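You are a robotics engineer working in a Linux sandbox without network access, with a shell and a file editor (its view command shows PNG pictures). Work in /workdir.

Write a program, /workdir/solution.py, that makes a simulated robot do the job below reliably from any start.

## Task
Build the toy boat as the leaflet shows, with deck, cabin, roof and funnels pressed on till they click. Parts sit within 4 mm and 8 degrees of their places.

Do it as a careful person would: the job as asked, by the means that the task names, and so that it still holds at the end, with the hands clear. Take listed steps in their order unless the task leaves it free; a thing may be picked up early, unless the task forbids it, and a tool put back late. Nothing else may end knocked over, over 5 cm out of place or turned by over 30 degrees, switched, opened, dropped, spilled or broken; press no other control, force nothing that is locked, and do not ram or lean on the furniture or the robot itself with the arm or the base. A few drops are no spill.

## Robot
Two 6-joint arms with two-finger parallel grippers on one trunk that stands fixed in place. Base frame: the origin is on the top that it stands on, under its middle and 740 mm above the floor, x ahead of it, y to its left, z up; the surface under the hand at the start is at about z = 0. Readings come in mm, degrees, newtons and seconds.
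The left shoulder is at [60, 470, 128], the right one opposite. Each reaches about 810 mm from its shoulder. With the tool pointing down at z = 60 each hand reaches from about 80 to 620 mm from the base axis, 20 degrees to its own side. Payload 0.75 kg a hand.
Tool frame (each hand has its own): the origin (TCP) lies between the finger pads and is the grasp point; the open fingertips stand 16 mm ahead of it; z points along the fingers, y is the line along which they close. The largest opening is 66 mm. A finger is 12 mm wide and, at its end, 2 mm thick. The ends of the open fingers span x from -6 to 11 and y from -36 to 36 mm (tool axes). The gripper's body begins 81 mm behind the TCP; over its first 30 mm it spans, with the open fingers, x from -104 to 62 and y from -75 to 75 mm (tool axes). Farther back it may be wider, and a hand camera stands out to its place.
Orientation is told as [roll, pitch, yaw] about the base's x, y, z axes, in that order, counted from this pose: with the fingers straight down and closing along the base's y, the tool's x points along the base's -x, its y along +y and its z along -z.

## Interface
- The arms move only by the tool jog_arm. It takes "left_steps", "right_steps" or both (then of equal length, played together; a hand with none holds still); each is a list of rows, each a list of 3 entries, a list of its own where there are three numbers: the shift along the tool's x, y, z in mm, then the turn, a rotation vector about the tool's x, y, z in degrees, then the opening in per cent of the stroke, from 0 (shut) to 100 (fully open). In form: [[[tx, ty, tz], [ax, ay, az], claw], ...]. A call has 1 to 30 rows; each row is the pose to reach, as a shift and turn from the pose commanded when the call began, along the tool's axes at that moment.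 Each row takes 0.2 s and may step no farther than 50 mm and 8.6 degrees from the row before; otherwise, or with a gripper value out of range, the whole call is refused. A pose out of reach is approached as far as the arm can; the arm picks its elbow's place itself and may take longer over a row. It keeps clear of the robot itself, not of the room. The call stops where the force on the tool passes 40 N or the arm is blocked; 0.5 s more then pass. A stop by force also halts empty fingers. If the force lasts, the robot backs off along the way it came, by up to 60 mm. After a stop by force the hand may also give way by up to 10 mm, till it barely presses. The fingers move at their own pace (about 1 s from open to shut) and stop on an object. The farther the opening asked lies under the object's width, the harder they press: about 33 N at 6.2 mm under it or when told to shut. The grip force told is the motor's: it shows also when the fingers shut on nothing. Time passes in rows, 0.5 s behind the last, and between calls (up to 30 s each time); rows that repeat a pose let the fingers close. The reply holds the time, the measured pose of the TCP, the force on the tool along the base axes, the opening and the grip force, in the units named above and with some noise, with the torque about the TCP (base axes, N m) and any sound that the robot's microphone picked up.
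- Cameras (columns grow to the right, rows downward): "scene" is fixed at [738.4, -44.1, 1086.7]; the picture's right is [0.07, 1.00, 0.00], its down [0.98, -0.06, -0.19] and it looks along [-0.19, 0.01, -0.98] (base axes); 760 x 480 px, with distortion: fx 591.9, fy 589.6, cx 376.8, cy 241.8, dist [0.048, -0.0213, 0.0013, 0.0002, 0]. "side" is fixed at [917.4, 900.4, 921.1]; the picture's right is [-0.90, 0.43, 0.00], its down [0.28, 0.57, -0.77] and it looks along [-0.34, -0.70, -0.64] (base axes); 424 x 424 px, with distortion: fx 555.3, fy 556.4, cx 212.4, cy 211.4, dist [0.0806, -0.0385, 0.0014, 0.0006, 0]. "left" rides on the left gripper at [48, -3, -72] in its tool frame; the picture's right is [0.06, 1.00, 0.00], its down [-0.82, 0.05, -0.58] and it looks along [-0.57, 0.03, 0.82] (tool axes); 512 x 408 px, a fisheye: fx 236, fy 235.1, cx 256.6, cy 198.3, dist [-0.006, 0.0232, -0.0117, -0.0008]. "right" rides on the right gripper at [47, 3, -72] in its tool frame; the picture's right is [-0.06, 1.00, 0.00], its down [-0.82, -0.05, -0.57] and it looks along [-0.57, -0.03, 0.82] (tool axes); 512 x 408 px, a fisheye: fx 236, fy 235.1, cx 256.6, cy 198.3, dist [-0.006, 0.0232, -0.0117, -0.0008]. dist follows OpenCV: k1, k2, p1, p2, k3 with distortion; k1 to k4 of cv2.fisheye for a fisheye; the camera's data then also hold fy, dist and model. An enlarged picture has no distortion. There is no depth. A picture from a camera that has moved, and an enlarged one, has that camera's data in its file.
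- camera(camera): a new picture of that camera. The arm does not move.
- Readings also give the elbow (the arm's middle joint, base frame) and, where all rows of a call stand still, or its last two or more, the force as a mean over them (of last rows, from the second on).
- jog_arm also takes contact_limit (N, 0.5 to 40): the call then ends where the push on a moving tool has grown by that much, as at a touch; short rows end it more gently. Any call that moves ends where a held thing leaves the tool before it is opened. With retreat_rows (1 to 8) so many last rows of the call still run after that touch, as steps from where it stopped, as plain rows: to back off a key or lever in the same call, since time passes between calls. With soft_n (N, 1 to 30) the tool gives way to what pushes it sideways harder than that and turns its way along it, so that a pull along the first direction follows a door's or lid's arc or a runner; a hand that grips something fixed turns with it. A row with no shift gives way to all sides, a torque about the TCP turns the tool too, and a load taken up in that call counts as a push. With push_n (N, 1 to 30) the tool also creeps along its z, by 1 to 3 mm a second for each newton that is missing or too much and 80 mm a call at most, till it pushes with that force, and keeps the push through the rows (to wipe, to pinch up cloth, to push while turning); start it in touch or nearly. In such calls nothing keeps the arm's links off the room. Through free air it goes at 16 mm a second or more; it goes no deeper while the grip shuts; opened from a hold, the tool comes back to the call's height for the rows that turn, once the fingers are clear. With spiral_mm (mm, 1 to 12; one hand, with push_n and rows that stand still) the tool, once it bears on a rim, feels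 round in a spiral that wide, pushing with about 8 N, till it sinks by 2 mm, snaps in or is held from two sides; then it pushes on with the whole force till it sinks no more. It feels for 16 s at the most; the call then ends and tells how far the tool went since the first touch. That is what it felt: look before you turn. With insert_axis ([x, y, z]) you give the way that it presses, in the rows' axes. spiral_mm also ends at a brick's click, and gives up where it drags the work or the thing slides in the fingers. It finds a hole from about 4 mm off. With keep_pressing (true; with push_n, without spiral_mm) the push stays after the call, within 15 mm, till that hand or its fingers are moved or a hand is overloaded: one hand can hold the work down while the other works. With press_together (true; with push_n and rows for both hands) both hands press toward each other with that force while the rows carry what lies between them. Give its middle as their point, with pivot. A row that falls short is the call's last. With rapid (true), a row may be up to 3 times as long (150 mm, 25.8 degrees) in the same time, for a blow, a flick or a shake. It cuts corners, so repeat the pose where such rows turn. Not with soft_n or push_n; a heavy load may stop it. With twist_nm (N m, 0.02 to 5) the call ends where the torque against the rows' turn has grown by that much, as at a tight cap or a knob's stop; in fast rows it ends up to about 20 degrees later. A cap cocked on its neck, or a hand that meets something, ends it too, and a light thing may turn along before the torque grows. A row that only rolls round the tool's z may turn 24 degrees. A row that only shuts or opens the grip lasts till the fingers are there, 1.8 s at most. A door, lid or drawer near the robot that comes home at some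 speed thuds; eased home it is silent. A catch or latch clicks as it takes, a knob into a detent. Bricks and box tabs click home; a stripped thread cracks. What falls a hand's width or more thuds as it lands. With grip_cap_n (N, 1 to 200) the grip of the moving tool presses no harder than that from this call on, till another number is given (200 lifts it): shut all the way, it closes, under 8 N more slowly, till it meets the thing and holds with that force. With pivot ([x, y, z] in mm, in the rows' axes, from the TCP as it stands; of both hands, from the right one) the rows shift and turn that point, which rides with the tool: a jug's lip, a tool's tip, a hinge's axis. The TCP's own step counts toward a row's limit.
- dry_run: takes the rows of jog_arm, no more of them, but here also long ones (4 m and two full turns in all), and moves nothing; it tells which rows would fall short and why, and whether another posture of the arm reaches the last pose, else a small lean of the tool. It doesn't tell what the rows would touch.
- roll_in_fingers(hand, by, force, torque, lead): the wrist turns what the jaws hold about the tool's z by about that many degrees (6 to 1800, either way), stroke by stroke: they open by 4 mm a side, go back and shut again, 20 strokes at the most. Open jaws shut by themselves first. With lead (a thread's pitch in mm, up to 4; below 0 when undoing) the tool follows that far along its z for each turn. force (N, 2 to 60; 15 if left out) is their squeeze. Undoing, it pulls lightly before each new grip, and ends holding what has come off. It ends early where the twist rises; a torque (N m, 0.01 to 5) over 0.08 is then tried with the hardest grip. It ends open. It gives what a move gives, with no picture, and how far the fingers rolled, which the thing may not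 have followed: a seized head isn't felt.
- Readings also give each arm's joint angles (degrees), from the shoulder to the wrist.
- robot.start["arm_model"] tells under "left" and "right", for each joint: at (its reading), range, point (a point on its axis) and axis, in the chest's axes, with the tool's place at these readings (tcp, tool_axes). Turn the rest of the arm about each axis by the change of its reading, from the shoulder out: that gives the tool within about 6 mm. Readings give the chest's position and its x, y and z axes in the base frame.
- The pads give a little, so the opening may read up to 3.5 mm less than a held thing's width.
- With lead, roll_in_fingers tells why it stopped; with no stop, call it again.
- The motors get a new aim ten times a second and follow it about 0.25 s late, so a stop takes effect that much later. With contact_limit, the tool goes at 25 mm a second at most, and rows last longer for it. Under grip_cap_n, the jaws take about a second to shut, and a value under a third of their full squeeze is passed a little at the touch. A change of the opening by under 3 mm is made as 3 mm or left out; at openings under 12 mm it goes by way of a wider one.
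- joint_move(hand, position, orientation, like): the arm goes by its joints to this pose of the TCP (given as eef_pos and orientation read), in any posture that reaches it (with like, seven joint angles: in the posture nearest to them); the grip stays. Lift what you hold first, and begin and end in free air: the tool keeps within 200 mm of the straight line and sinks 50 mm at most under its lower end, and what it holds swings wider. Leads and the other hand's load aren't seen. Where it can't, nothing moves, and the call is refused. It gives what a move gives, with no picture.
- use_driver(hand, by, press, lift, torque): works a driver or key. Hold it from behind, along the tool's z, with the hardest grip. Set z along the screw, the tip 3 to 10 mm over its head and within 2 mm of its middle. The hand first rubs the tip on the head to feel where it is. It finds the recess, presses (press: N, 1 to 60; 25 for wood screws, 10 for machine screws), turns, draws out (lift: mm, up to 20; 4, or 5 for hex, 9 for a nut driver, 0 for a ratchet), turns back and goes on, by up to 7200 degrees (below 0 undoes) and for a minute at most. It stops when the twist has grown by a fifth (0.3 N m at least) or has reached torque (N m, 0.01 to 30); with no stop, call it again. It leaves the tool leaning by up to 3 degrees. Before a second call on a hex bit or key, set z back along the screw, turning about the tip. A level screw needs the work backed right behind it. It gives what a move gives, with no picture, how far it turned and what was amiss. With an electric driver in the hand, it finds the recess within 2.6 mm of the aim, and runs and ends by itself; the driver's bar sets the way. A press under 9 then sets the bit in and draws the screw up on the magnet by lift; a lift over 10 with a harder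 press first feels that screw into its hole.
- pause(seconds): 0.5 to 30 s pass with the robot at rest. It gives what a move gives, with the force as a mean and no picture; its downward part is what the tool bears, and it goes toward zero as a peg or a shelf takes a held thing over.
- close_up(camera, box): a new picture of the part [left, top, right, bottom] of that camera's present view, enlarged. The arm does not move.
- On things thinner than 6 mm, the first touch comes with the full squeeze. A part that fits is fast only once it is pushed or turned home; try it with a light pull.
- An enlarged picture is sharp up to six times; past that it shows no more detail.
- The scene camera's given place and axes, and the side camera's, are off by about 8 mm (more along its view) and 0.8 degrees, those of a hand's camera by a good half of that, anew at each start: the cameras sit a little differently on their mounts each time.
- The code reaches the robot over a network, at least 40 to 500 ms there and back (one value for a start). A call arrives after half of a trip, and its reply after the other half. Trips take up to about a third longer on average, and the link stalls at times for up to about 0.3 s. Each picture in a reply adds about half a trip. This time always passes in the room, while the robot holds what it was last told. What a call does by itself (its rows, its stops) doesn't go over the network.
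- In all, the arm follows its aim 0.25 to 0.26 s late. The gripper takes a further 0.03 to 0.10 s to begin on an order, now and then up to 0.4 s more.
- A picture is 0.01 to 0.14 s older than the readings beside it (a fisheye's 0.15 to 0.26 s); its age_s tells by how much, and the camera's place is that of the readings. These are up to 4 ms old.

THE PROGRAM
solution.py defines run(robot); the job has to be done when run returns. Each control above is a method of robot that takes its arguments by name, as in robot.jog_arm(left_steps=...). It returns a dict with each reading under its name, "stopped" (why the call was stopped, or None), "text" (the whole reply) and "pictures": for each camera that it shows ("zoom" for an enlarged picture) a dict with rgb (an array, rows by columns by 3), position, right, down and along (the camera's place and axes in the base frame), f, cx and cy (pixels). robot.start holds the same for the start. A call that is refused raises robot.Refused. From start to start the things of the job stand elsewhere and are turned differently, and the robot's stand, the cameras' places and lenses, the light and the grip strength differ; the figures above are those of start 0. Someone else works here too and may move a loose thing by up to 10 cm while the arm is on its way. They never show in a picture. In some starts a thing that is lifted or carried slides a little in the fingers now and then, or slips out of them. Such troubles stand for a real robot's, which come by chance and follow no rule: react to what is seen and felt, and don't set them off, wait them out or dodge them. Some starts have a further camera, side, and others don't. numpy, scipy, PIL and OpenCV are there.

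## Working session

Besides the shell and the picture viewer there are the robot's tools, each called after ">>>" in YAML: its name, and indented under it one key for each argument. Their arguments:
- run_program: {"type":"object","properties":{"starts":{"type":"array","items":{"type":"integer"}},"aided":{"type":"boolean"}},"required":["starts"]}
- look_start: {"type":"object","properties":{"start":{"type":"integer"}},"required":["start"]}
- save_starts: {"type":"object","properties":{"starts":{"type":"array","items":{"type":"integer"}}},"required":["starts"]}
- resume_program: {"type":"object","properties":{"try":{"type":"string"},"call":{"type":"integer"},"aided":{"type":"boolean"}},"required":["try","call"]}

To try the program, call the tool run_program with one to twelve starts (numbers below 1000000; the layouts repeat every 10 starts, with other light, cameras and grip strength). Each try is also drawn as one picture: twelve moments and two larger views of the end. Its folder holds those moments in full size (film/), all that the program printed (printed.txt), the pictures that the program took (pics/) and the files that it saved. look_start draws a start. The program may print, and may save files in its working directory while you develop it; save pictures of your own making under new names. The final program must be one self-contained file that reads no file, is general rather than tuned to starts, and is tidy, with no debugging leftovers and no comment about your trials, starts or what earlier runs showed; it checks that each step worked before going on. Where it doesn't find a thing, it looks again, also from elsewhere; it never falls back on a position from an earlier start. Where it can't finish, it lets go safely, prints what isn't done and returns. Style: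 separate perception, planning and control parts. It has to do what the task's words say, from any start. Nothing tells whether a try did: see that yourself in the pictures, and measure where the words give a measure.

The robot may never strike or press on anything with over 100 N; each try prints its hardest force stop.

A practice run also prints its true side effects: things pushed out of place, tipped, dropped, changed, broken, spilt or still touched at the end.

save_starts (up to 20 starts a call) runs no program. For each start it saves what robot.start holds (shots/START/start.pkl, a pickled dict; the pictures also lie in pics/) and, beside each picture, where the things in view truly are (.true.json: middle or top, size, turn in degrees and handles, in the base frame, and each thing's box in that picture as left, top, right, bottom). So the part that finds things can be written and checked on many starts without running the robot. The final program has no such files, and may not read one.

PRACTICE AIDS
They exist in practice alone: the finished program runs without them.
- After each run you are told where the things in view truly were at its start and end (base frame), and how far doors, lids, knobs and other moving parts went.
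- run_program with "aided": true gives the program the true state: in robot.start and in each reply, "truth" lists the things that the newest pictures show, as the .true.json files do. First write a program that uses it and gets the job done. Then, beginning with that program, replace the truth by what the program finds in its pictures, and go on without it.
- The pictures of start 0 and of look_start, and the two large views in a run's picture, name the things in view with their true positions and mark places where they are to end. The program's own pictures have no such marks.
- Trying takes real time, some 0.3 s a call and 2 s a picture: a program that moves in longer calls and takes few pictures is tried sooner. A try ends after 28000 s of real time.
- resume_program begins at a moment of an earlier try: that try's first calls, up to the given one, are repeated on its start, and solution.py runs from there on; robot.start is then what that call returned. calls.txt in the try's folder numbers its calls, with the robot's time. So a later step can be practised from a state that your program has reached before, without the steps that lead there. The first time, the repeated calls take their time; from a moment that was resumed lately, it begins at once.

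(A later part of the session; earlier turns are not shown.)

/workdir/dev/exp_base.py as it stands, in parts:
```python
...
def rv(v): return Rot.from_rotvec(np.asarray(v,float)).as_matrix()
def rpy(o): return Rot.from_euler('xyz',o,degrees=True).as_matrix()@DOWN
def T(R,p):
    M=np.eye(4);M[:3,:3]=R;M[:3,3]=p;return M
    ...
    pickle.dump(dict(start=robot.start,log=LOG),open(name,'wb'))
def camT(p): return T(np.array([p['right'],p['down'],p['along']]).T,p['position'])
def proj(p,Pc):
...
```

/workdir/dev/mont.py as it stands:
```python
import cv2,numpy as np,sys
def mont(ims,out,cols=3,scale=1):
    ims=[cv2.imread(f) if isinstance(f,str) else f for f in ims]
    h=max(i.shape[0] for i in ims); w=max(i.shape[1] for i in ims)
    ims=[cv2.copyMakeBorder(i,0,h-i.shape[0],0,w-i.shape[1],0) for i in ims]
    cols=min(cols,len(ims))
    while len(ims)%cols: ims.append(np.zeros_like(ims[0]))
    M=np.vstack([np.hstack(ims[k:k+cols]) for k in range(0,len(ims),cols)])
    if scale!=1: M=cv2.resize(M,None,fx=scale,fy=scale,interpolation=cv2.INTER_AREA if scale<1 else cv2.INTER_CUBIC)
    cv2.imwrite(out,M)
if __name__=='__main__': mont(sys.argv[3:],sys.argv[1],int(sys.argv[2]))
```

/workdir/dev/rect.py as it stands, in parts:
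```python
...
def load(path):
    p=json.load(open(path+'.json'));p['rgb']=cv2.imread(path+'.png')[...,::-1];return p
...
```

View /workdir/v/a.png

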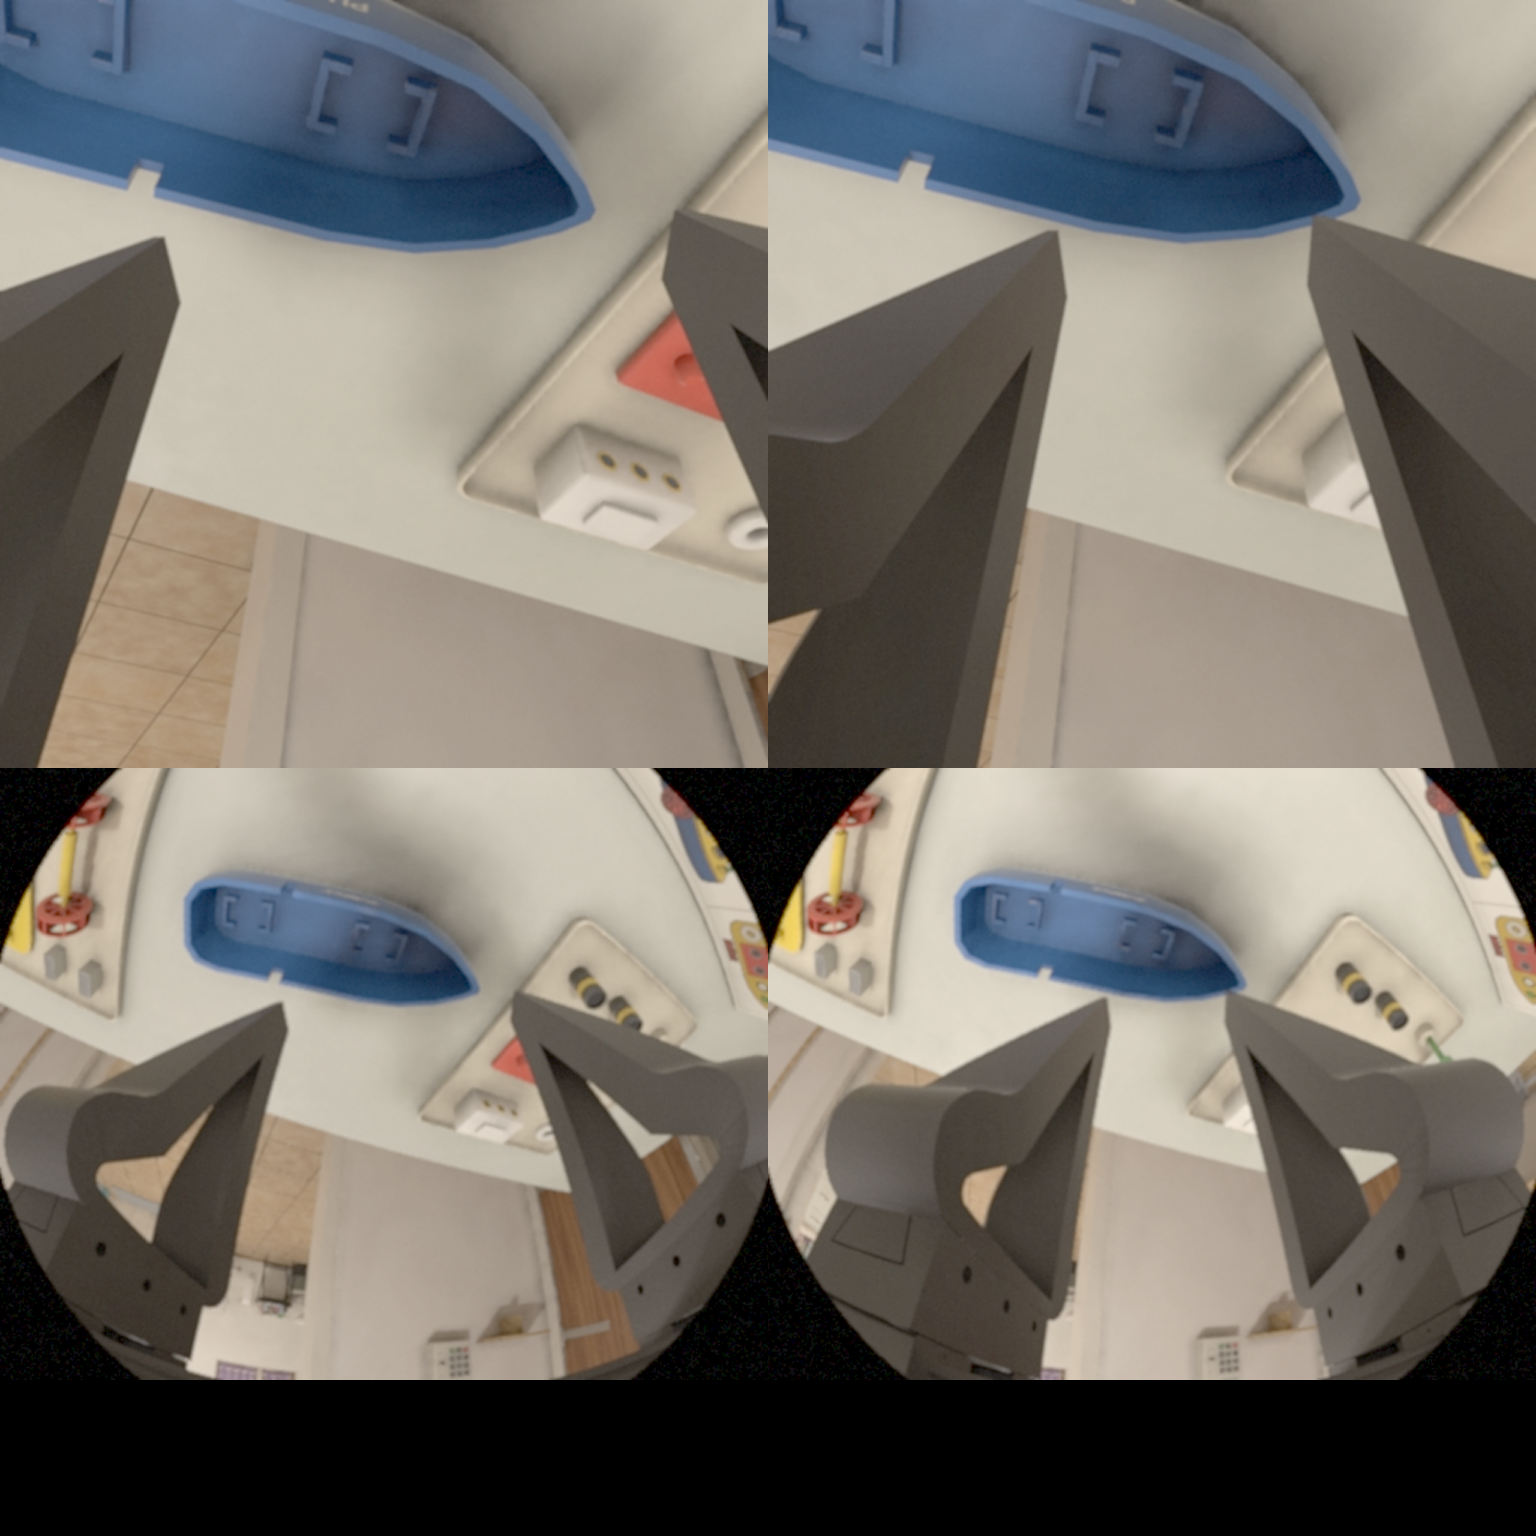

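```bash
cd /workdir; python3 - <<'EOF'
import pickle,sys;sys.path.insert(0,'dev')
from exp_base import *
from scipy.optimize import least_squares
import cv2
np.set_printoptions(suppress=True,linewidth=220,precision=2)
for i in range(0,20,4):
    s=pickle.load(open(f'shots/{i}/start.pkl','rb'))
    for side in ('left','right'):
        X=np.linalg.inv(T(rpy(s[side+'_orientation']),s[side+'_eef_pos']))@camT(s['pictures'][side]);p=s['pictures'][side];print(i,side,X[:3,3],X[:3,0],X[:3,2],p['f'],p['cx'],p['cy'])
D=pickle.load(open('runs/005_start7/log.pkl','rb'));s=D['start']
X0=np.linalg.inv(T(rpy(s['right_orientation']),s['right_eef_pos']))@camT(s['pictures']['right'])
P=[l['pic'] for l in D['log'] if l['kind']=='pic']
z=lambda u,v,o=0:(np.array([u-o,v])+.5)/1.5-.5
f=lambda u,v,o=0:(np.array([u-o,v-768])+.5)/1.5-.5
# vertex: list of (picture,width,sign,pixel)
V={'tipnear':[(57,66,-1,z(164,237)),(57,66,1,z(676,212)),(61,32.8,-1,z(1057,231,768)),(61,32.8,1,z(1314,217,768))],
'tipfar':[(57,66,-1,z(179,302)),(57,66,1,z(662,278)),(61,32.8,-1,z(1066,296,768)),(61,32.8,1,z(1308,283,768))],
'apex':[(57,66,-1,z(123,353)),(57,66,1,z(732,325)),(61,32.8,-1,z(1031,347,768)),(61,32.8,1,z(1353,333,768))],
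'tipouter':[(57,66,-1,z(152,239)),(57,66,1,z(687,212)),(61,32.8,-1,z(1046,233,768)),(61,32.8,1,z(1325,217,768))],
'pocketfar':[(56,66,-1,f(208,1287)),(56,66,1,f(616,1271)),(60,32.8,-1,f(1051,1298,768)),(60,32.8,1,f(1312,1292,768))],
'basefar':[(56,66,-1,f(224,1292)),(56,66,1,f(601,1280)),(60,32.8,-1,f(1063,1303,768)),(60,32.8,1,f(1294,1296,768))],
'kneeinner':[(56,66,-1,f(140,1093)),(56,66,1,f(660,1076)),(60,32.8,-1,f(1003,1090,768)),(60,32.8,1,f(1340,1078,768))],
'kneeouter':[(56,66,-1,f(95,1086)),(60,32.8,-1,f(940,1085,768)),(60,32.8,1,f(1415,1068,768))],
'humpinner':[(56,66,-1,f(68,1150)),(56,66,1,f(747,1130)),(60,32.8,-1,f(934,1165,768)),(60,32.8,1,f(1429,1145,768))],
'humpouter':[(56,66,-1,f(6,1140)),(60,32.8,-1,f(826,1150,768)),(60,32.8,1,f(1524,1125,768))],
}
names=list(V)
def res(x):
    X=X0@T(rv(x[3:6]),x[:3]);Xi=np.linalg.inv(X);r=[]
    for k,n in enumerate(names):
        v=x[6+3*k:9+3*k]
        for i,w,sg,px in V[n]:
            r+=list(proj(P[i],(Xi@[v[0],sg*(w/2+v[1]),v[2],1])[:3])[0]-px)
    return np.r_[r,x[:3]/4,x[3:6]/0.008,(x[8]-16)*3,(x[11]-16)*3,(x[6]+x[9])*3]
x=least_squares(res,np.r_[np.zeros(6),np.tile([0,0,-10.],len(names))]);print(x.x[:3],np.degrees(x.x[3:6]),np.std(x.fun))
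for k,n in enumerate(names):print(n,x.x[6+3*k:9+3*k])
EOF
```

```text
0 left [ 46.92  -2.06 -70.32] [ 0.06  1.   -0.  ] [-0.57  0.04  0.82] 236.0 256.6 198.3
0 right [ 48.36   4.34 -71.  ] [-0.06  1.   -0.  ] [-0.57 -0.03  0.82] 236.0 256.6 198.3
4 left [ 47.91  -4.04 -70.53] [ 0.06  1.   -0.  ] [-0.57  0.04  0.82] 236.0 256.6 198.3
4 right [ 46.02   2.13 -71.13] [-0.06  1.   -0.  ] [-0.57 -0.03  0.82] 236.0 256.6 198.3
8 left [ 46.81  -3.79 -70.92] [ 0.06  1.   -0.  ] [-0.57  0.04  0.82] 236.0 256.6 198.3
8 right [ 46.24   3.31 -71.14] [-0.06  1.   -0.  ] [-0.57 -0.03  0.82] 236.0 256.6 198.3
12 left [ 47.78  -1.64 -70.37] [0.06 1.   0.  ] [-0.57  0.03  0.82] 236.0 256.6 198.3
12 right [ 49.19   2.67 -70.78] [-0.06  1.    0.  ] [-0.57 -0.03  0.82] 236.0 256.6 198.3
16 left [ 48.11  -2.52 -70.82] [0.06 1.   0.  ] [-0.57  0.03  0.82] 236.0 256.6 198.3
16 right [ 48.12   1.81 -71.11] [-0.06  1.    0.  ] [-0.57 -0.03  0.82] 236.0 256.6 198.3
[-5.94  4.76 -0.91] [-0.13 -0.14 -0.52] 1.1793385685846713
tipnear [ 4.84  0.36 16.  ]
tipfar [-4.83  0.29 16.02]
apex [-1.62  2.22 -1.87]
tipouter [ 4.85  1.76 15.67]
pocketfar [-21.82   8.03 -55.5 ]
basefar [-25.95   6.32 -54.94]
kneeinner [ 17.11   6.25 -40.41]
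kneeouter [ 19.01  16.81 -41.13]
humpinner [ 20.87   7.97 -56.61]
humpouter [ 20.28  27.96 -56.16]
```

```bash
mkdir -p /workdir/src; cd /workdir; cat > src/10_geometry.py <<'EOF'
"""Build the toy boat of the leaflet with two arms and their hand cameras.

Lengths are in mm.  A pose is a 4 x 4 matrix; a twist is a small motion (shift, turn in
radians) along a pose's own axes.
"""
import cv2
import numpy as np
from scipy.spatial.transform import Rotation

# ======================================================================================
# Geometry
# ======================================================================================

DEG = np.pi / 180
EX, EY, UP = np.eye(3)
FINGERS_DOWN = np.diag([-1.0, 1.0, -1.0])


def unit(v):
    v = np.asarray(v, float)
    return v / np.maximum(np.linalg.norm(v, axis=-1, keepdims=True), 1e-12)


def turn(vector):
    return cv2.Rodrigues(np.asarray(vector, float).reshape(3, 1))[0]


def turn_vector(matrix):
    return Rotation.from_matrix(matrix).as_rotvec()


def pose(rotation=np.eye(3), place=(0, 0, 0)):
    result = np.eye(4)
    result[:3, :3], result[:3, 3] = rotation, place
    return result


def shift(x, y, z):
    return pose(place=(x, y, z))


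def upright(place, heading):
    return pose(turn(UP * heading), place)


def heading_of(frame):
    return np.arctan2(frame[1, 0] - frame[0, 1], frame[0, 0] + frame[1, 1])


def lean_of(frame):
    return np.arccos(np.clip(frame[2, 2], -1, 1))


def wrapped(angle, period=2 * np.pi):
    return (angle + period / 2) % period - period / 2


def inverse(frame):
    return pose(frame[:3, :3].T, -frame[:3, :3].T @ frame[:3, 3])


def carry(frame, points):
    return np.asarray(points, float) @ frame[:3, :3].T + frame[:3, 3]


def twisted(frame, twist):
    return frame @ pose(turn(twist[3:]), twist[:3])


def twist_between(first, second):
    step = inverse(first) @ second
    return np.r_[step[:3, 3], turn_vector(step[:3, :3])]


def twist_map(frame):
    """The matrix that tells a twist of `frame` along the axes of its parent."""
    rotation = frame[:3, :3]
    result = np.zeros((6, 6))
    result[:3, :3] = result[3:, 3:] = rotation
    result[:3, 3:] = np.cross(frame[:3, 3], rotation.T).T
    return result


def spread(shifts, turns_deg):
    """The covariance of a twist from its standard deviations."""
    return np.diag(np.r_[np.ones(3) * shifts, np.ones(3) * turns_deg * DEG] ** 2)

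EOF
cat > src/20_shape.py <<'EOF'

# ======================================================================================
# Perception: shapes and their outlines
# ======================================================================================

class Shape:
    """A rigid thing: sampled curves that may show as edges, and a skin that hides things.

    A curve sample is a ball of some radius on a core line, with the normals of the two faces
    that meet there.  That covers sharp edges, rounded edges, cylinders and cones alike.
    """

    def __init__(self, step=1.0):
        self.step = step
        self.curves = np.zeros((0, 18))
        self.skin = np.zeros((0, 3, 3))
        self.skin_paint = np.zeros(0, int)

    def add(self, other, frame=np.eye(4)):
        curves = other.curves.copy()
        curves[:, :3] = carry(frame, curves[:, :3])
        for k in (3, 6, 9):
            curves[:, k:k + 3] = curves[:, k:k + 3] @ frame[:3, :3].T
        self.curves = np.vstack([self.curves, curves])
        self.skin = np.concatenate([self.skin, carry(frame, other.skin)])
        self.skin_paint = np.r_[self.skin_paint, other.skin_paint]
        return self

    def curve(self, core, along, first, second, step, paint, radius=0.0, slope=0.0, kind="ridge",
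              crease=1.0):
        """kind: a "ridge" can be a silhouette, a "seam" never is, a "tube" always is."""
        rows = np.zeros((len(core), 18))
        rows[:, :3], rows[:, 3:6], rows[:, 6:9], rows[:, 9:12] = core, along, first, second
        cosine = (rows[:, 6:9] * rows[:, 9:12]).sum(1)
        width = {"ridge": np.sqrt(np.clip((1 + cosine) / 2, 0, 1)), "seam": 2, "tube": -2}[kind]
        for k, value in enumerate((radius, slope, width, crease * (kind != "tube"), step, paint)):
            rows[:, 12 + k] = value
        self.curves = np.vstack([self.curves, rows])

    def fractions(self, length, least=1):
        count = max(least, int(length / self.step + 0.37))
        return (np.arange(count)[:, None] + 0.5) / count, length / count

    def line(self, start, end, first, second, paint, **style):
        start, end = np.asarray(start, float), np.asarray(end, float)
        share, step = self.fractions(np.linalg.norm(end - start))
        self.curve(start + share * (end - start), unit(end - start), first, second, step, paint, **style)

    def cover(self, rings, paint):
        """Skin between rings that run anticlockwise and rise on the outside; the ends are capped."""
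        rings = np.asarray(rings, float)
        rings = np.concatenate([np.broadcast_to(rings[0].mean(0), rings[:1].shape), rings,
                                np.broadcast_to(rings[-1].mean(0), rings[:1].shape)])
        following = np.roll(rings, -1, axis=1)
        skin = np.concatenate([np.stack([rings[:-1], following[:-1], following[1:]], 2),
                               np.stack([rings[:-1], following[1:], rings[1:]], 2)]).reshape(-1, 3, 3)
        skin = skin[np.linalg.norm(np.cross(skin[:, 1] - skin[:, 0], skin[:, 2] - skin[:, 0]), axis=1) > 1e-3]
        self.skin = np.concatenate([self.skin, skin])
        self.skin_paint = np.r_[self.skin_paint, np.full(len(skin), paint)]

    def loft(self, rings, paint, levels=None, uprights=True):
        """A flat-faced body through polygons; `levels` names those whose edges are drawn."""
        rings = np.asarray(rings, float)
        following = np.roll(rings, -1, axis=1)
        sides = unit(np.cross(following[:-1] - rings[1:], following[1:] - rings[:-1]))
        lids = np.broadcast_to(UP, rings[:1].shape)
        faces = np.concatenate([-lids, sides, lids])

        def edge(start, end, first, second):
            bend = np.cross(first, second) @ unit(end - start)
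            if abs(bend) > 0.05:
                self.line(start, end, first, second, paint, kind="ridge" if bend > 0 else "seam",
                          crease=float(first @ second < 0.75))

        for level in range(len(rings)):
            for k in range(rings.shape[1]):
                if levels is None or level in levels:
                    edge(rings[level, k], following[level, k], faces[level + 1, k], faces[level, k])
                if uprights and level + 1 < len(rings) and rings[level + 1, k, 2] > rings[level, k, 2]:
                    edge(rings[level, k], rings[level + 1, k], sides[level, k - 1], sides[level, k])
        self.cover(rings, paint)
        return self

    def block(self, low, high, radius, paint, foot=True, crease=0.5):
        """A box with rounded edges; without `foot` it grows out of a face under it."""
        low, high = np.array(low, float) + radius, np.array(high, float) - radius
        if not foot:
            low[2] -= radius
        for axis in range(3):
            others = [(axis + 1) % 3, (axis + 2) % 3]
            for signs in ((1, 1), (1, -1), (-1, 1), (-1, -1)):
                start, normals = low.copy(), np.eye(3)[others] * np.array(signs)[:, None]
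                start[others] = np.where(np.array(signs) > 0, high[others], low[others])
                end = start.copy()
                end[axis] = high[axis]
                if foot or normals[:, 2].min() >= 0:
                    self.line(start, end, *normals, paint, radius=radius, crease=crease)
        corners = np.array([[high[0], low[1]], high[:2], [low[0], high[1]], low[:2]]).repeat(2, axis=0)
        outward = np.array([[0, -1], [1, 0], [1, 0], [0, 1], [0, 1], [-1, 0], [-1, 0], [0, -1]])
        self.cover([np.c_[corners + outward * grow, np.full(8, z)] for grow, z in
                    ((0, low[2] - radius * foot), (radius, low[2]), (radius, high[2]), (0, high[2] + radius))], paint)
        return self

    def lathe(self, profile, paint, centre=(0, 0), crease=1.0, sides=12):
        """A turned body from (radius, height, rounding) points, rising on the outside.

        A rounding of None draws no edge at that point.  The body is capped where the profile
        begins and ends.  `paint` may be a list with one entry a point.
        """
        points = np.array([p[:2] for p in profile], float)
        paints = np.broadcast_to(paint, len(points))
        ways = np.vstack([[1, 0], unit(np.diff(points, axis=0)), [-1, 0]])
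        normals = np.c_[ways[:, 1], -ways[:, 0]]
        middle = np.r_[centre, 0.0]
        rims = []
        for k, (point, rounding) in enumerate(zip(points, (p[2] for p in profile))):
            first, second = normals[k], normals[k + 1]
            convex = first[0] * second[1] - first[1] * second[0] > 1e-6
            radius = (rounding or 0) * convex
            core = point - radius * (first + second) / max(1 + first @ second, 1e-6)
            rims.append([core + radius * n for n in (first, unit(first + second), second)][:3 if radius else 1])
            if rounding is None:
                continue
            share, step = self.fractions(2 * np.pi * point[0], 12)
            out = np.c_[np.cos(2 * np.pi * share), np.sin(2 * np.pi * share), 0 * share]
            self.curve(middle + out * core[0] + UP * core[1], np.cross(UP, out), out * first[0] + UP * first[1],
                       out * second[0] + UP * second[1], step, paints[k], radius=radius,
                       kind="ridge" if convex else "seam",
                       crease=crease * (radius < 1.6) * (1.0 if first @ second < 0.9 or not convex else 0.0))
        for k in range(len(points) - 1):
            start, end, normal = rims[k][-1], rims[k + 1][0], normals[k + 1]
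            if normal[0] > 0.7 and end[1] - start[1] > 0.5 and (profile[k][2], profile[k + 1][2]) != (None, None):
                share, step = self.fractions(end[1] - start[1])
                wall = start + share * (end - start)
                radius = wall[:, 0] / normal[0]
                self.curve(middle + UP * (wall[:, 1] - radius * normal[1])[:, None], UP, EX, EX, step, paints[k],
                           radius=radius, slope=normal[1], kind="tube")
        angles = np.arange(sides) * 2 * np.pi / sides
        count = len(self.skin)
        self.cover([middle + np.c_[r * np.cos(angles), r * np.sin(angles), np.full(sides, z)]
                    for rim in rims for r, z in rim], paints[0])
        nearest = np.searchsorted(np.maximum.accumulate(points[:, 1]), self.skin[count:, :, 2].mean(1), "right") - 1
        self.skin_paint[count:] = paints[np.clip(nearest, 0, len(points) - 1)]
        return self

    def drop(self, where):
        """Leave out the curve samples whose core points `where` picks."""
        self.curves = self.curves[~where(self.curves[:, :3])]
        return self

    def corners(self):
        points = self.skin.reshape(-1, 3)
        low, high = points.min(0), points.max(0)
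        return np.array([[x, y, z] for x in (low[0], high[0]) for y in (low[1], high[1]) for z in (low[2], high[2])])


def first_hits(rays, skin):
    """For rays from the origin: the multiple of each at which it meets the skin, and the face."""
    normals = np.cross(skin[:, 1] - skin[:, 0], skin[:, 2] - skin[:, 0])
    offsets = (normals * skin[:, 0]).sum(1)
    facing = np.flatnonzero(offsets < 0)
    reach, face = np.full(len(rays), np.inf), np.zeros(len(rays), int)
    rays32 = rays.astype(np.float32)
    inside = np.ones((len(rays), len(facing)), bool)
    for k in range(3):
        inside &= rays32 @ np.cross(skin[facing, k], skin[facing, k - 1]).astype(np.float32).T >= 0
    ray, hit = np.nonzero(inside)
    hit = facing[hit]
    multiple = offsets[hit] / np.minimum((rays[ray] * normals[hit]).sum(1), -1e-9)
    order = np.argsort(-multiple)
    reach[ray[order]], face[ray[order]] = multiple[order], hit[order]
    return reach, face


class Outline:
    """The edges of a shape that a view shows, with the shape at a pose in the camera's frame."""

    def __init__(self, view, shape, frame, screens=None, gap=3.0):
        curves, eye = shape.curves, inverse(frame)[:3, 3]
        sight = curves[:, :3] - eye
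        size = curves[:, 16] * view.focal[0] / np.linalg.norm(sight, axis=1)
        kept = np.flatnonzero(np.diff(np.floor(np.r_[0, np.cumsum(size / gap)])) > 0)
        curves, sight, size = curves[kept], sight[kept], np.maximum(size[kept], gap)
        core, along, first, second = (curves[:, k:k + 3] for k in (0, 3, 6, 9))
        radius, slope, width, crease = curves[:, 12:16].T
        ahead = (sight * along).sum(1)
        square = sight - along * ahead[:, None]
        towards, middle = unit(square), unit(first + second)
        across = np.cross(along, towards)
        tip = (-radius - slope * ahead) / np.maximum(np.linalg.norm(square, axis=1), 1e-9)
        side = np.sqrt(np.clip(1 - slope ** 2 - tip ** 2, 0, 1))
        normal = [slope[:, None] * along + tip[:, None] * towards + sign * side[:, None] * across for sign in (1, -1)]
        valid = [(side > 0.05) & ((n * middle).sum(1) >= width) for n in normal]
        points = [core + radius[:, None] * n for n in normal + [middle]]
        facing = np.maximum((unit(sight) * first).sum(1), (unit(sight) * second).sum(1))
        valid.append((crease > 0) & (facing < -0.08))
        valid, count = np.concatenate(valid), len(curves)
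        source = np.tile(np.arange(count), 3)[valid]
        self.source = kept[source]
        self.points, self.normals = np.vstack(points)[valid], np.vstack(normal + [across])[valid]
        self.along, self.paint = along[source], curves[source, 17].astype(int)
        self.rim = (np.arange(3 * count) < 2 * count)[valid]
        seen_length = np.linalg.norm(np.cross(unit(sight), along), axis=1)[source]
        self.weight = seen_length * size[source] / gap * np.where(self.rim, 1, crease[source])
        self.blur = np.where(self.rim, 0, 0.4 * radius[source])
        self.whole = self.weight.sum()
        self.keep(view.shows(carry(frame, self.points)) & (seen_length > 0.2))
        skin, paints = carry(frame, shape.skin), shape.skin_paint
        if screens is not None:
            skin, paints = np.concatenate([skin, screens.skin]), np.r_[paints, screens.skin_paint]
        rays = carry(frame, self.points + 0.3 * self.normals * self.rim[:, None])
        self.keep((1 - first_hits(rays, skin)[0]) * np.linalg.norm(rays, axis=1) < 1.0)
        reach, face = first_hits(carry(frame, self.points + 1.5 * self.normals), skin)
        self.border = self.rim & (np.isinf(reach) | (paints[face] != self.paint))

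    def keep(self, chosen):
        for name in ("source", "points", "normals", "along", "paint", "rim", "weight", "blur"):
            setattr(self, name, getattr(self, name)[chosen])

    def in_picture(self, view, frame):
        """Pixels, unit normals and tangents in the picture, and pixels a mm across the edge."""
        pixels, moved, ahead = (view.project(carry(frame, self.points + 0.1 * d))
                                for d in (0, self.normals, self.along))
        tangent = unit(ahead - pixels)
        normal = tangent[:, ::-1] * (1, -1)
        scale = 10 * ((moved - pixels) * normal).sum(1)
        return pixels, normal * np.sign(scale)[:, None], tangent, np.abs(scale)

EOF
cat > src/30_models.tpl <<'EOF'

# ======================================================================================
# Perception: the parts of the kit and the fingers
# ======================================================================================

BLUE, YELLOW, RED, ORANGE, GREEN, BLACK, WHITE, GREY, NAVY, PLAIN = range(10)


def boat_ring(half, z):
    half = np.array(half, float)
    ring = np.vstack([half * (1, -1), half[::-1]])
    return np.c_[ring, np.full(len(ring), z)]


def hull_shape():
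    outer = [(-105, <h_y0=17.5>), (<h_x1=-97>, <h_y1=30>), (<h_x2=-80>, <h_y2=35>), (<h_x3=25>, <h_y2>), (<h_x4=55>, <h_y4=31>), (<h_x5=80>, <h_y5=21>), (<h_x6=97>, <h_y6=9.5>), (105, <h_y7=2>)]
    inner = [(<i_x0=-101>, <i_y0=16>), (<i_x1=-94>, <i_y1=26.5>), (<i_x2=-79.5>, <i_y2=31>), (<i_x3=25>, <i_y2>), (<i_x4=54>, <i_y4=27>), (<i_x5=78>, <i_y5=17.5>), (<i_x6=94>, <i_y6=6.5>), (<i_x7=99>, <i_y7=1>)]
    keel = np.array(outer) * (<k_sx=0.95>, <k_sy=0.82>)
    floor = np.array(inner) * (<f_sx=0.95>, <f_sy=0.78>)
    shape = Shape(1.5).loft([boat_ring(keel, 0), boat_ring(outer, <k_z=14>), boat_ring(outer, 40), boat_ring(inner, 40),
                             boat_ring(inner, <k_z>), boat_ring(floor, FLOOR_Z)], BLUE, levels=(0, 1, 2, 3))
    shape.drop(lambda p: (np.abs(p[:, 0] - NOTCH_X) < 4.5) & (p[:, 2] > 30))
    for side in (1, -1):
        for way in (1, -1):
            x = NOTCH_X + way * <n_w=4>
            shape.line((x, side * <i_y2>, 40), (x, side * <h_y2>, 40), UP, -way * EX, BLUE)
            for y, out in ((<i_y2>, -side), (<h_y2>, side)):
                shape.line((x, side * y, <n_z=26>), (x, side * y, 40), out * EY, -way * EX, BLUE)
    for middle in POCKETS_X:
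        for way in (1, -1):
            near, far, arm = (middle + way * d for d in (<b_in=15.7>, <b_out=18.2>, <b_arm=9>))
            for y0, y1, x0 in ((-<b_yo=11.2>, <b_yo>, near), (<b_yi=8.7>, <b_yo>, arm), (-<b_yo>, -<b_yi>, arm)):
                shape.block((min(x0, far), y0, FLOOR_Z), (max(x0, far), y1, <b_z=10>), 0, BLUE, foot=False)
    return shape


def deck_shape():
    edge = [(-<d_l=105>, <d_y0=17.5>), (<d_x1=-97>, <d_y1=30>), (<d_x2=-80>, <d_y2=35>), (<d_x3=25>, <d_y2>), (<d_x4=55>, <d_y4=31>), (<d_x5=80>, <d_y5=21>), (<d_x6=97>, <d_y6=9.5>), (<d_l>, <d_y7=2>)]
    top = np.array(edge) * (<d_sx=0.993>, <d_sy=0.98>)
    shape = Shape(1.5).loft([boat_ring(edge, <d_z0=4>), boat_ring(edge, <d_z1=7>), boat_ring(top, DECK_TOP)], YELLOW)
    shape.curves[:, 15] = 0
    shape.step = 1.0
    shape.block((CABIN_X - <d_bx=28>, -<d_by=15>, DECK_TOP), (CABIN_X + <d_bx>, <d_by>, <d_bz=20>), <d_br=1>, YELLOW, foot=False)
    shape.lathe([(<p_r=4.7>, DECK_TOP, None), (<p_r>, <p_z=32>, 0), (<p_r2=3.5>, <p_top=35>, 0)], YELLOW, (POST_X, 0))
    shape.lathe([(<c_ro=12.2>, DECK_TOP, None), (<c_ro>, <c_z=16>, 0.4), (<c_ri=9.8>, <c_z>, 0.4), (<c_ri>, DECK_TOP, None)],
                YELLOW, (CUP_X, 0))
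    shape.lathe([(<s_ro=7>, DECK_TOP, None), (<s_ro>, <s_z=24>, 0.4), (<s_ri=4.5>, <s_z>, 0.4), (<s_ri>, DECK_TOP, None)],
                YELLOW, (SOCKET_X, 0))
    return shape


def axle_shape():
    half = Shape().lathe([(<a_r=6>, 0, None), (<a_r>, <a_l=28>, 0.5), (<a_rod=3.3>, <a_l>, None), (<a_rod>, <w_0=38>, 0)], YELLOW)
    for low, high in ((<w_0>, <w_1=40>), (<w_2=51.5>, <w_3=53.5>)):
        half.lathe([(<w_ri=19.5>, low + 0.3, None), (<w_ri>, low, 0), (<w_ro=26>, low, 0), (<w_ro>, high, 0), (<w_ri>, high, 0),
                    (<w_ri>, high - 0.3, None)], RED, sides=16)
    half.lathe([(22, <w_1>, None), (22, <w_2>, None)], RED)
    return Shape().add(half, pose(turn(EY * np.pi / 2))).add(half, pose(turn(-EY * np.pi / 2)))


def ballast_shape():
    return Shape().block((-<g_x=15>, -<g_y=8>, 0), (<g_x>, <g_y>, <g_z=22>), <g_r=0.8>, GREY, crease=1.0)


def cabin_shape():
    shape = Shape().block((-<e_x=33>, -<e_y=20>, 0), (<e_x>, <e_y>, CABIN_TOP), <e_r=2.5>, WHITE, crease=0.3)
    shape.block((-<r_x=17>, -<r_y=10>, CABIN_TOP), (<r_x>, <r_y>, <r_z=39>), <r_r=1>, WHITE, foot=False)
    porthole = Shape().lathe([(<o_r=5.3>, 0, None), (<o_r>, <o_h=0.5>, 0), (<o_ri=3.8>, <o_h>, 0), (<o_ri>, 0.1, None)], PLAIN, sides=6)
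    for side in (1, -1):
        for x in (-<o_x=20>, 0, <o_x>):
            shape.add(porthole, pose(turn(-side * EX * np.pi / 2), (x, side * <e_y>, <o_z=20>)))
    return shape


def roof_shape():
    shape = Shape().block((-<t_x=38>, -<t_y=25>, 0), (<t_x>, <t_y>, ROOF_TOP), <t_r=2.5>, RED, crease=0.2)
    for x in (-PEG_X, PEG_X):
        shape.lathe([(<q_r=4.7>, ROOF_TOP, None), (<q_r>, <q_z=19>, 0), (<q_r2=3.5>, <q_top=22>, 0)], RED, (x, 0))
    return shape


def funnel_shape():
    return Shape().lathe([(<u_r=10>, 0, <u_f=0.5>), (<u_rb=10.2>, <u_b0=20>, 0), (<u_rb>, <u_b1=26>, 0), (<u_rt=10.5>, <u_top=36>, <u_ft=0.8>),
                          (<u_ri=7.5>, <u_top>, 0.4), (<u_ri>, 30, None)], [BLACK, YELLOW, BLACK, BLACK, BLACK, BLACK])


def buoy_shape(paint):
    return Shape().lathe([(<l_ri=6>, 5, None), (<l_ri>, 0, <l_fi=4.5>), (<l_ro=16>, 0, <l_fo=4.8>), (<l_ro>, <l_z=10>, <l_fo>), (<l_ri>, <l_z>, <l_fi>),
                          (<l_ri>, 5, None)], paint).hollow()


def captain_shape():
    shape = Shape().lathe([(<m_r=9>, 0, <m_f=1>), (<m_r>, <m_z=24>, <m_fs=5>)], NAVY)
    shape.lathe([(<m_rh=7.4>, <m_zh=23>, <m_fh=3>), (<m_rh>, <m_zc=36>, None)], PLAIN)
    return shape.lathe([(<m_rc=8.5>, <m_zc>, 1), (<m_rc>, <m_top=41>, <m_fc=1.7>)], WHITE)


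def mast_shape():
    shape = Shape().lathe([(<s_r=3.9>, 0, <s_f=1>), (<s_r>, <s_z0=48>, None)], GREEN)
    shape.lathe([(<s_rc=9.5>, <s_z0>, <s_fc=2>), (<s_rc>, <s_z1=63>, <s_fc>), (<s_r2=4>, <s_z1>, None), (<s_r2>, <s_z2=82>, 0)], GREEN)
    return shape.lathe([(<s_rk=6>, <s_z2>, <s_fk=2>), (<s_rk>, <s_top=93>, <s_fk>)], GREEN)


def finger_shape(opening, margin=0.0):
    """Both fingers in the tool's frame; with a margin, as a screen that hides a little more."""
    sections = ((<F_n2=17.1>, <F_f2=-21.6>, <F_i2=5.3>, <F_o2=16>, -40), (<F_n=4.85>, <F_f=-4.85>, <F_i=0.3>, <F_o=1.8>, 16 + margin))
    if margin:
        sections = ((24, -30, 6, 32, -70), (23, -25, 5, 30, -48)) + sections
    shape = Shape()
    for side in (1, -1):
        rings = [[(x, side * (opening / 2 + y), z) for x, y in ((far - margin, inner - margin / 3), (near + margin, inner - margin / 3),
                                                                (near + margin, outer + margin), (far - margin, outer + margin))][::side]
                 for near, far, inner, outer, z in sections]
        shape.loft(rings, BLACK, levels=(len(sections) - 1,))
    shape.curves[:, 15] = 0
    return shape


FLOOR_Z, NOTCH_X, POCKETS_X = <FLOOR=4>, <NOTCH=-35>, (<POCK0=-68>, <POCK1=30>)
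DECK_TOP, POST_X, CABIN_X, CUP_X, SOCKET_X = <DTOP=8>, <POST=-80>, <CABX=-20>, <CUP=42>, <SOCK=76>
CABIN_TOP, ROOF_TOP, PEG_X = <CTOP=34>, <RTOP=10>, <PEG=18.5>

EOF
sed -i 's/(<l_ri>, 5, None)\], paint).hollow()/(<l_ri>, 5, None)], paint, capped=False)/' src/30_models.tpl
python3 - <<'EOF'
p='/workdir/src/20_shape.py';s=open(p).read()
s=s.replace('''    def cover(self, rings, paint):
        """Skin between rings that run anticlockwise and rise on the outside; the ends are capped."""
        rings = np.asarray(rings, float)
        rings = np.concatenate([np.broadcast_to(rings[0].mean(0), rings[:1].shape), rings,
                                np.broadcast_to(rings[-1].mean(0), rings[:1].shape)])
''','''    def cover(self, rings, paint, capped=True):
        """Skin between rings that run anticlockwise and rise on the outside."""
        rings = np.asarray(rings, float)
        if capped:
            rings = np.concatenate([np.broadcast_to(rings[0].mean(0), rings[:1].shape), rings,
                                    np.broadcast_to(rings[-1].mean(0), rings[:1].shape)])
''')
s=s.replace("crease=1.0, sides=12):","crease=1.0, sides=12, capped=True):").replace("for rim in rims for r, z in rim], paints[0])","for rim in rims for r, z in rim], paints[0], capped)")
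s=s.replace('''        A rounding of None draws no edge at that point.  The body is capped where the profile
        begins and ends.  `paint` may be a list with one entry a point.''','''        A rounding of None draws no edge at that point.  `paint` may be a list, one entry a point.''')
open(p,'w').write(s)
EOF
cat > src/40_fit.py <<'EOF'

# ======================================================================================
# Perception: finding a shape's pose in a picture
# ======================================================================================

def ramp(value, low, high):
    return np.clip((value - low) / (high - low), 0, 1)


class View:
    """A picture with its camera's optics."""

    def __init__(self, picture, cast=(0.03, -0.13)):
        self.rgb = np.asarray(picture["rgb"])[..., :3].astype(np.float32)
        self.size = np.array(self.rgb.shape[1::-1])
        axes = np.array([picture["right"], picture["down"], picture["along"]], float).T
        self.told = pose(Rotation.from_matrix(axes).as_matrix(), picture["position"])
        self.focal = np.array([picture["f"], picture.get("fy") or picture["f"]], float)
        self.centre = np.array([picture["cx"], picture["cy"]], float)
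        self.model = picture.get("model")
        self.dist = np.array(picture["dist"], float) if self.model else None
        self.cast = cast
        self.layers = {}

    def project(self, points):
        x, y, z = np.moveaxis(np.asarray(points), -1, 0)
        k = self.dist
        if self.model == "fisheye":
            radius = np.maximum(np.hypot(x, y), 1e-9)
            angle = np.arctan2(radius, z)
            a2 = angle * angle
            gain = angle * (1 + a2 * (k[0] + a2 * (k[1] + a2 * (k[2] + a2 * k[3])))) / radius
            u, v = x * gain, y * gain
        else:
            u, v = x / np.maximum(z, 1e-3), y / np.maximum(z, 1e-3)
            if self.model:
                r2 = np.minimum(u * u + v * v, 2.0)
                gain = 1 + r2 * (k[0] + r2 * (k[1] + r2 * k[4]))
                u, v = (u * gain + 2 * k[2] * u * v + k[3] * (r2 + 2 * u * u),
                        v * gain + k[2] * (r2 + 2 * v * v) + 2 * k[3] * u * v)
        return np.stack([u, v], -1) * self.focal + self.centre

    def rays(self, pixels):
        """Unit directions in the camera's frame."""
        pixels = np.asarray(pixels, float)
        plane = (pixels - self.centre) / self.focal
        for _ in range(6):
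            if self.model == "fisheye":
                angle = np.maximum(np.linalg.norm(plane, axis=-1, keepdims=True), 1e-9)
                rays = np.concatenate([plane * np.sin(angle) / angle, np.cos(angle)], -1)
            else:
                rays = unit(np.concatenate([plane, np.ones_like(plane[..., :1])], -1))
            plane = plane + (pixels - self.project(rays)) / self.focal
        return rays

    def shows(self, points, margin=4):
        pixels = self.project(points)
        return ((pixels > margin) & (pixels < self.size - 1 - margin)).all(-1) & (unit(points)[..., 2] > 0.5)

    def layer(self, name, make):
        if name not in self.layers:
            self.layers[name] = make()
        return self.layers[name]

    def tones(self):
        """Brightness and two colour differences, scaled so that faint edges weigh alike."""
        def make():
            r, g, b = np.moveaxis(self.rgb, -1, 0)
            tones = np.dstack([(r + g + b) / 3, 1.2 * (r - g), 1.2 * ((r + g) / 2 - b)])
            return cv2.GaussianBlur(tones, (0, 0), 0.7)
        return self.layer("tones", make)

    def chroma(self):
        """Log brightness, and log red and blue over green as they differ from the table top's."""
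        def make():
            r, g, b = np.moveaxis(np.log(cv2.GaussianBlur(self.rgb, (0, 0), 0.8) + 4), -1, 0)
            return np.maximum(np.maximum(r, g), b), r - g - self.cast[0], b - g - self.cast[1]
        return self.layer("chroma", make)

    def likeness(self, paint):
        """How much each pixel looks like that paint, 0 to 1."""
        def make():
            light, red, blue = self.chroma()
            dark = np.percentile(light[::4, ::4], 80) - light
            if paint == BLUE:
                return ramp(blue - red, 0.25, 0.6) * ramp(blue, 0.1, 0.25) * ramp(red, 0.0, -0.1)
            if paint == YELLOW:
                return ramp(-blue, 0.22, 0.5) * ramp(red, -0.1, 0.0) * ramp(red, 0.55, 0.4)
            if paint == RED:
                return ramp(red, 0.25, 0.6) * ramp(blue / np.maximum(red, 0.1), -0.55, -0.35)
            if paint == ORANGE:
                return ramp(red, 0.25, 0.55) * ramp(blue / np.maximum(red, 0.1), -0.25, -0.5)
            if paint == GREEN:
                return ramp(-red, 0.12, 0.35) * ramp(blue, 0.05, -0.1)
            if paint == BLACK:
                return ramp(dark, 0.6, 1.2) * ramp(np.hypot(red, blue), 0.45, 0.3)
            if paint == NAVY:
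                return ramp(dark, 0.3, 0.8) * ramp(blue, 0.15, 0.35) * ramp(red, -0.6, -0.4)
            if paint == WHITE:
                return ramp(blue, -0.07, 0.01) * ramp(np.hypot(red, blue), 0.3, 0.18) * ramp(dark, 0.9, 0.5)
            if paint == GREY:
                return ramp(blue, -0.04, 0.08) * ramp(np.hypot(red, blue), 0.42, 0.3) * ramp(dark, 1.4, 1.0)
            return np.zeros_like(light)
        return self.layer(paint, lambda: make().astype(np.float32))


def sample(image, pixels):
    pixels = np.asarray(pixels, np.float32)
    return cv2.remap(image, pixels[..., 0], pixels[..., 1], cv2.INTER_LINEAR, borderMode=cv2.BORDER_REPLICATE)


class Sighting:
    """A fitted pose in the camera's frame, what the picture tells about it, and how well it fits."""

    def __init__(self, frame, information=np.zeros((6, 6)), match=0.0, colour=0.0, share=0.0):
        self.frame, self.information, self.match, self.colour, self.share = frame, information, match, colour, share


def edge_candidates(view, outline, frame, reach):
    """The likeliest picture edges across each outline point: offsets in pixels and strengths."""
    pixels, normal, tangent, scale = outline.in_picture(view, frame)
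    steps = np.arange(-reach - 2, reach + 3)
    lines = pixels[:, None] + steps[:, None] * normal[:, None]
    tones = sum(sample(view.tones(), lines + k * tangent[:, None]) for k in (-3, -1.5, 0, 1.5, 3)) / 5
    slope = np.linalg.norm(tones[:, 2:] - tones[:, :-2], axis=2) / 2
    before, here, after = slope[:, :-2], slope[:, 1:-1], slope[:, 2:]
    offsets = steps[2:-2] + np.clip((after - before) / np.maximum(2 * (2 * here - before - after), 1e-6), -0.5, 0.5)
    faint = 0.8 + 0.012 * tones[:, 2:-2, 0]
    strength = (here >= before) * (here > after) * ramp(here / faint, 0.5, 1.5) * (here / (here + 4 * faint))
    colour = np.zeros(len(pixels))
    for paint in set(outline.paint[outline.border]) - {PLAIN}:
        rows = outline.border & (outline.paint == paint)
        inner, outer = (sample(view.likeness(paint), lines[rows, 2:-2] + k * normal[rows, None]) for k in (-3, 3))
        trust = 0.5 if paint in (WHITE, GREY, BLACK, NAVY) else 0.85
        strength[rows] *= 1.5 * np.clip(1 - trust + trust * (inner - outer), 0.05, 1)
        colour[rows] = (inner - outer)[:, reach]
    best = np.argsort(-strength, axis=1)[:, :4]
    return np.take_along_axis(offsets, best, 1), np.take_along_axis(strength, best, 1), scale, colour


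def refine(view, shape, frame, expected, doubt, screens=None, reaches=(7, 4, 3)):
    """Fit the outline to the picture's edges, held by an expected pose and its covariance."""
    belief = np.linalg.inv(doubt)
    for reach in reaches:
        outline = Outline(view, shape, frame, screens)
        if len(outline.points) < 12:
            return Sighting(frame)
        offsets, strength, scale, colour = edge_candidates(view, outline, frame, reach)
        slopes = np.c_[outline.normals, np.cross(outline.points, outline.normals)] * scale[:, None]
        softness = (outline.blur * scale) ** 2
        strayed, step = twist_between(expected, frame), np.zeros(6)
        for width in np.geomspace(reach / 2, max(reach / 5, 0.8), 6):
            misses = offsets - (slopes @ step)[:, None]
            odds = strength * np.exp(-misses ** 2 / (2 * (width ** 2 + softness))[:, None])
            odds /= odds.sum(1, keepdims=True) + 0.06
            trust = outline.weight / (2 * width ** 2 + 4 * softness + (0.25 * scale) ** 2)
            information = slopes.T @ (slopes * (trust * odds.sum(1))[:, None])
            pull = slopes.T @ (trust * (odds * offsets).sum(1))
            step = np.linalg.solve(information + belief, pull - belief @ strayed)
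        frame = twisted(frame, step)
    tinted = outline.weight * (outline.border & (outline.paint != PLAIN))
    sighting = Sighting(frame, information, np.average(odds.sum(1), weights=outline.weight + 1e-9),
                        np.average(colour, weights=tinted + 1e-9), outline.weight.sum() / outline.whole)
    sighting.detail = outline, slopes, trust * odds.sum(1), (odds * misses).sum(1) / (odds.sum(1) + 1e-9)
    return sighting


def evidence(view, paints, grain):
    """Coarse maps for the search, `grain` pixels a cell: edges by direction, and paints."""
    def shrunk(image):
        return cv2.resize(image, None, fx=1 / grain, fy=1 / grain, interpolation=cv2.INTER_AREA)

    def edges():
        fine = max(1, grain // 2)
        tones = cv2.resize(view.tones(), None, fx=1 / fine, fy=1 / fine, interpolation=cv2.INTER_AREA)
        du, dv = cv2.Sobel(tones, -1, 1, 0) / 8, cv2.Sobel(tones, -1, 0, 1) / 8
        uu, uv, vv = (du * du).sum(2), (du * dv).sum(2), (dv * dv).sum(2)
        total = uu + vv + 1e-6
        strength = total / (total + (2 + 0.035 * tones[..., 0]) ** 2)
        maps = []
        for angle in np.arange(8) * np.pi / 8:
            c, s = np.cos(angle), np.sin(angle)
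            aligned = strength * np.clip((c * c * uu + 2 * c * s * uv + s * s * vv) / total, 0, 1) ** 4
            aligned = cv2.dilate(aligned.astype(np.float32), np.ones((2 + (grain > 1),) * 2))
            maps.append(cv2.resize(aligned, shrunk(view.rgb[..., 0]).shape[::-1], interpolation=cv2.INTER_AREA))
        return np.array([cv2.GaussianBlur(m, (0, 0), 0.7) for m in maps])

    tints = {p: view.layer((p, grain), lambda: cv2.GaussianBlur(shrunk(view.likeness(p)), (0, 0), 0.7)) for p in paints}
    return view.layer(("edges", grain), edges), tints


def search(view, shape, expected, doubt, screens=None, keep=3):
    """The poses within the doubt whose outlines suit the picture best, from coarse to fine."""
    outline = Outline(view, shape, expected, screens, gap=2.0)
    if len(outline.points) < 12:
        return []
    random = np.random.default_rng(len(outline.points))
    chosen = random.choice(len(outline.points), 140, p=outline.weight / outline.weight.sum())
    pixels, normal, _, scale = (values[chosen] for values in outline.in_picture(view, expected))
    points, normals = outline.points[chosen], outline.normals[chosen]
    paint = np.where(outline.border, outline.paint, PLAIN)[chosen]
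    bins = np.round(np.arctan2(normal[:, 1], normal[:, 0]) * 8 / np.pi).astype(int) % 8
    root = np.linalg.cholesky(doubt)
    slopes = np.c_[normals, np.cross(points, normals)] * scale[:, None] @ root
    sways, modes = np.linalg.eigh(slopes.T @ slopes / len(points))
    sways, root = np.sqrt(np.maximum(sways, 1e-9)), root @ modes
    extent = np.sqrt(np.linalg.eigvalsh(np.cov(pixels.T))[0])

    def scores(draws, grain):
        edges, tints = evidence(view, set(paint) - {PLAIN}, grain)
        twists = draws @ root.T
        moved = points @ Rotation.from_rotvec(twists[:, 3:]).as_matrix().transpose(0, 2, 1) + twists[:, None, :3]
        cells = (view.project(carry(expected, moved)) + 0.5) / grain
        limit = np.array(edges.shape[:0:-1]) - 1
        whole = np.clip(cells, 0, limit).astype(int)
        total = edges[bins, whole[..., 1], whole[..., 0]].sum(1)
        for tint, image in tints.items():
            rows = paint == tint
            inner, outer = (np.clip(cells[:, rows] + k * normal[rows], 0, limit).astype(int) for k in (-1.5, 1.5))
            total += 1.5 * (image[inner[..., 1], inner[..., 0]] - image[outer[..., 1], outer[..., 0]]).sum(1)
        return total / len(points) - 0.004 * (draws ** 2).sum(1)

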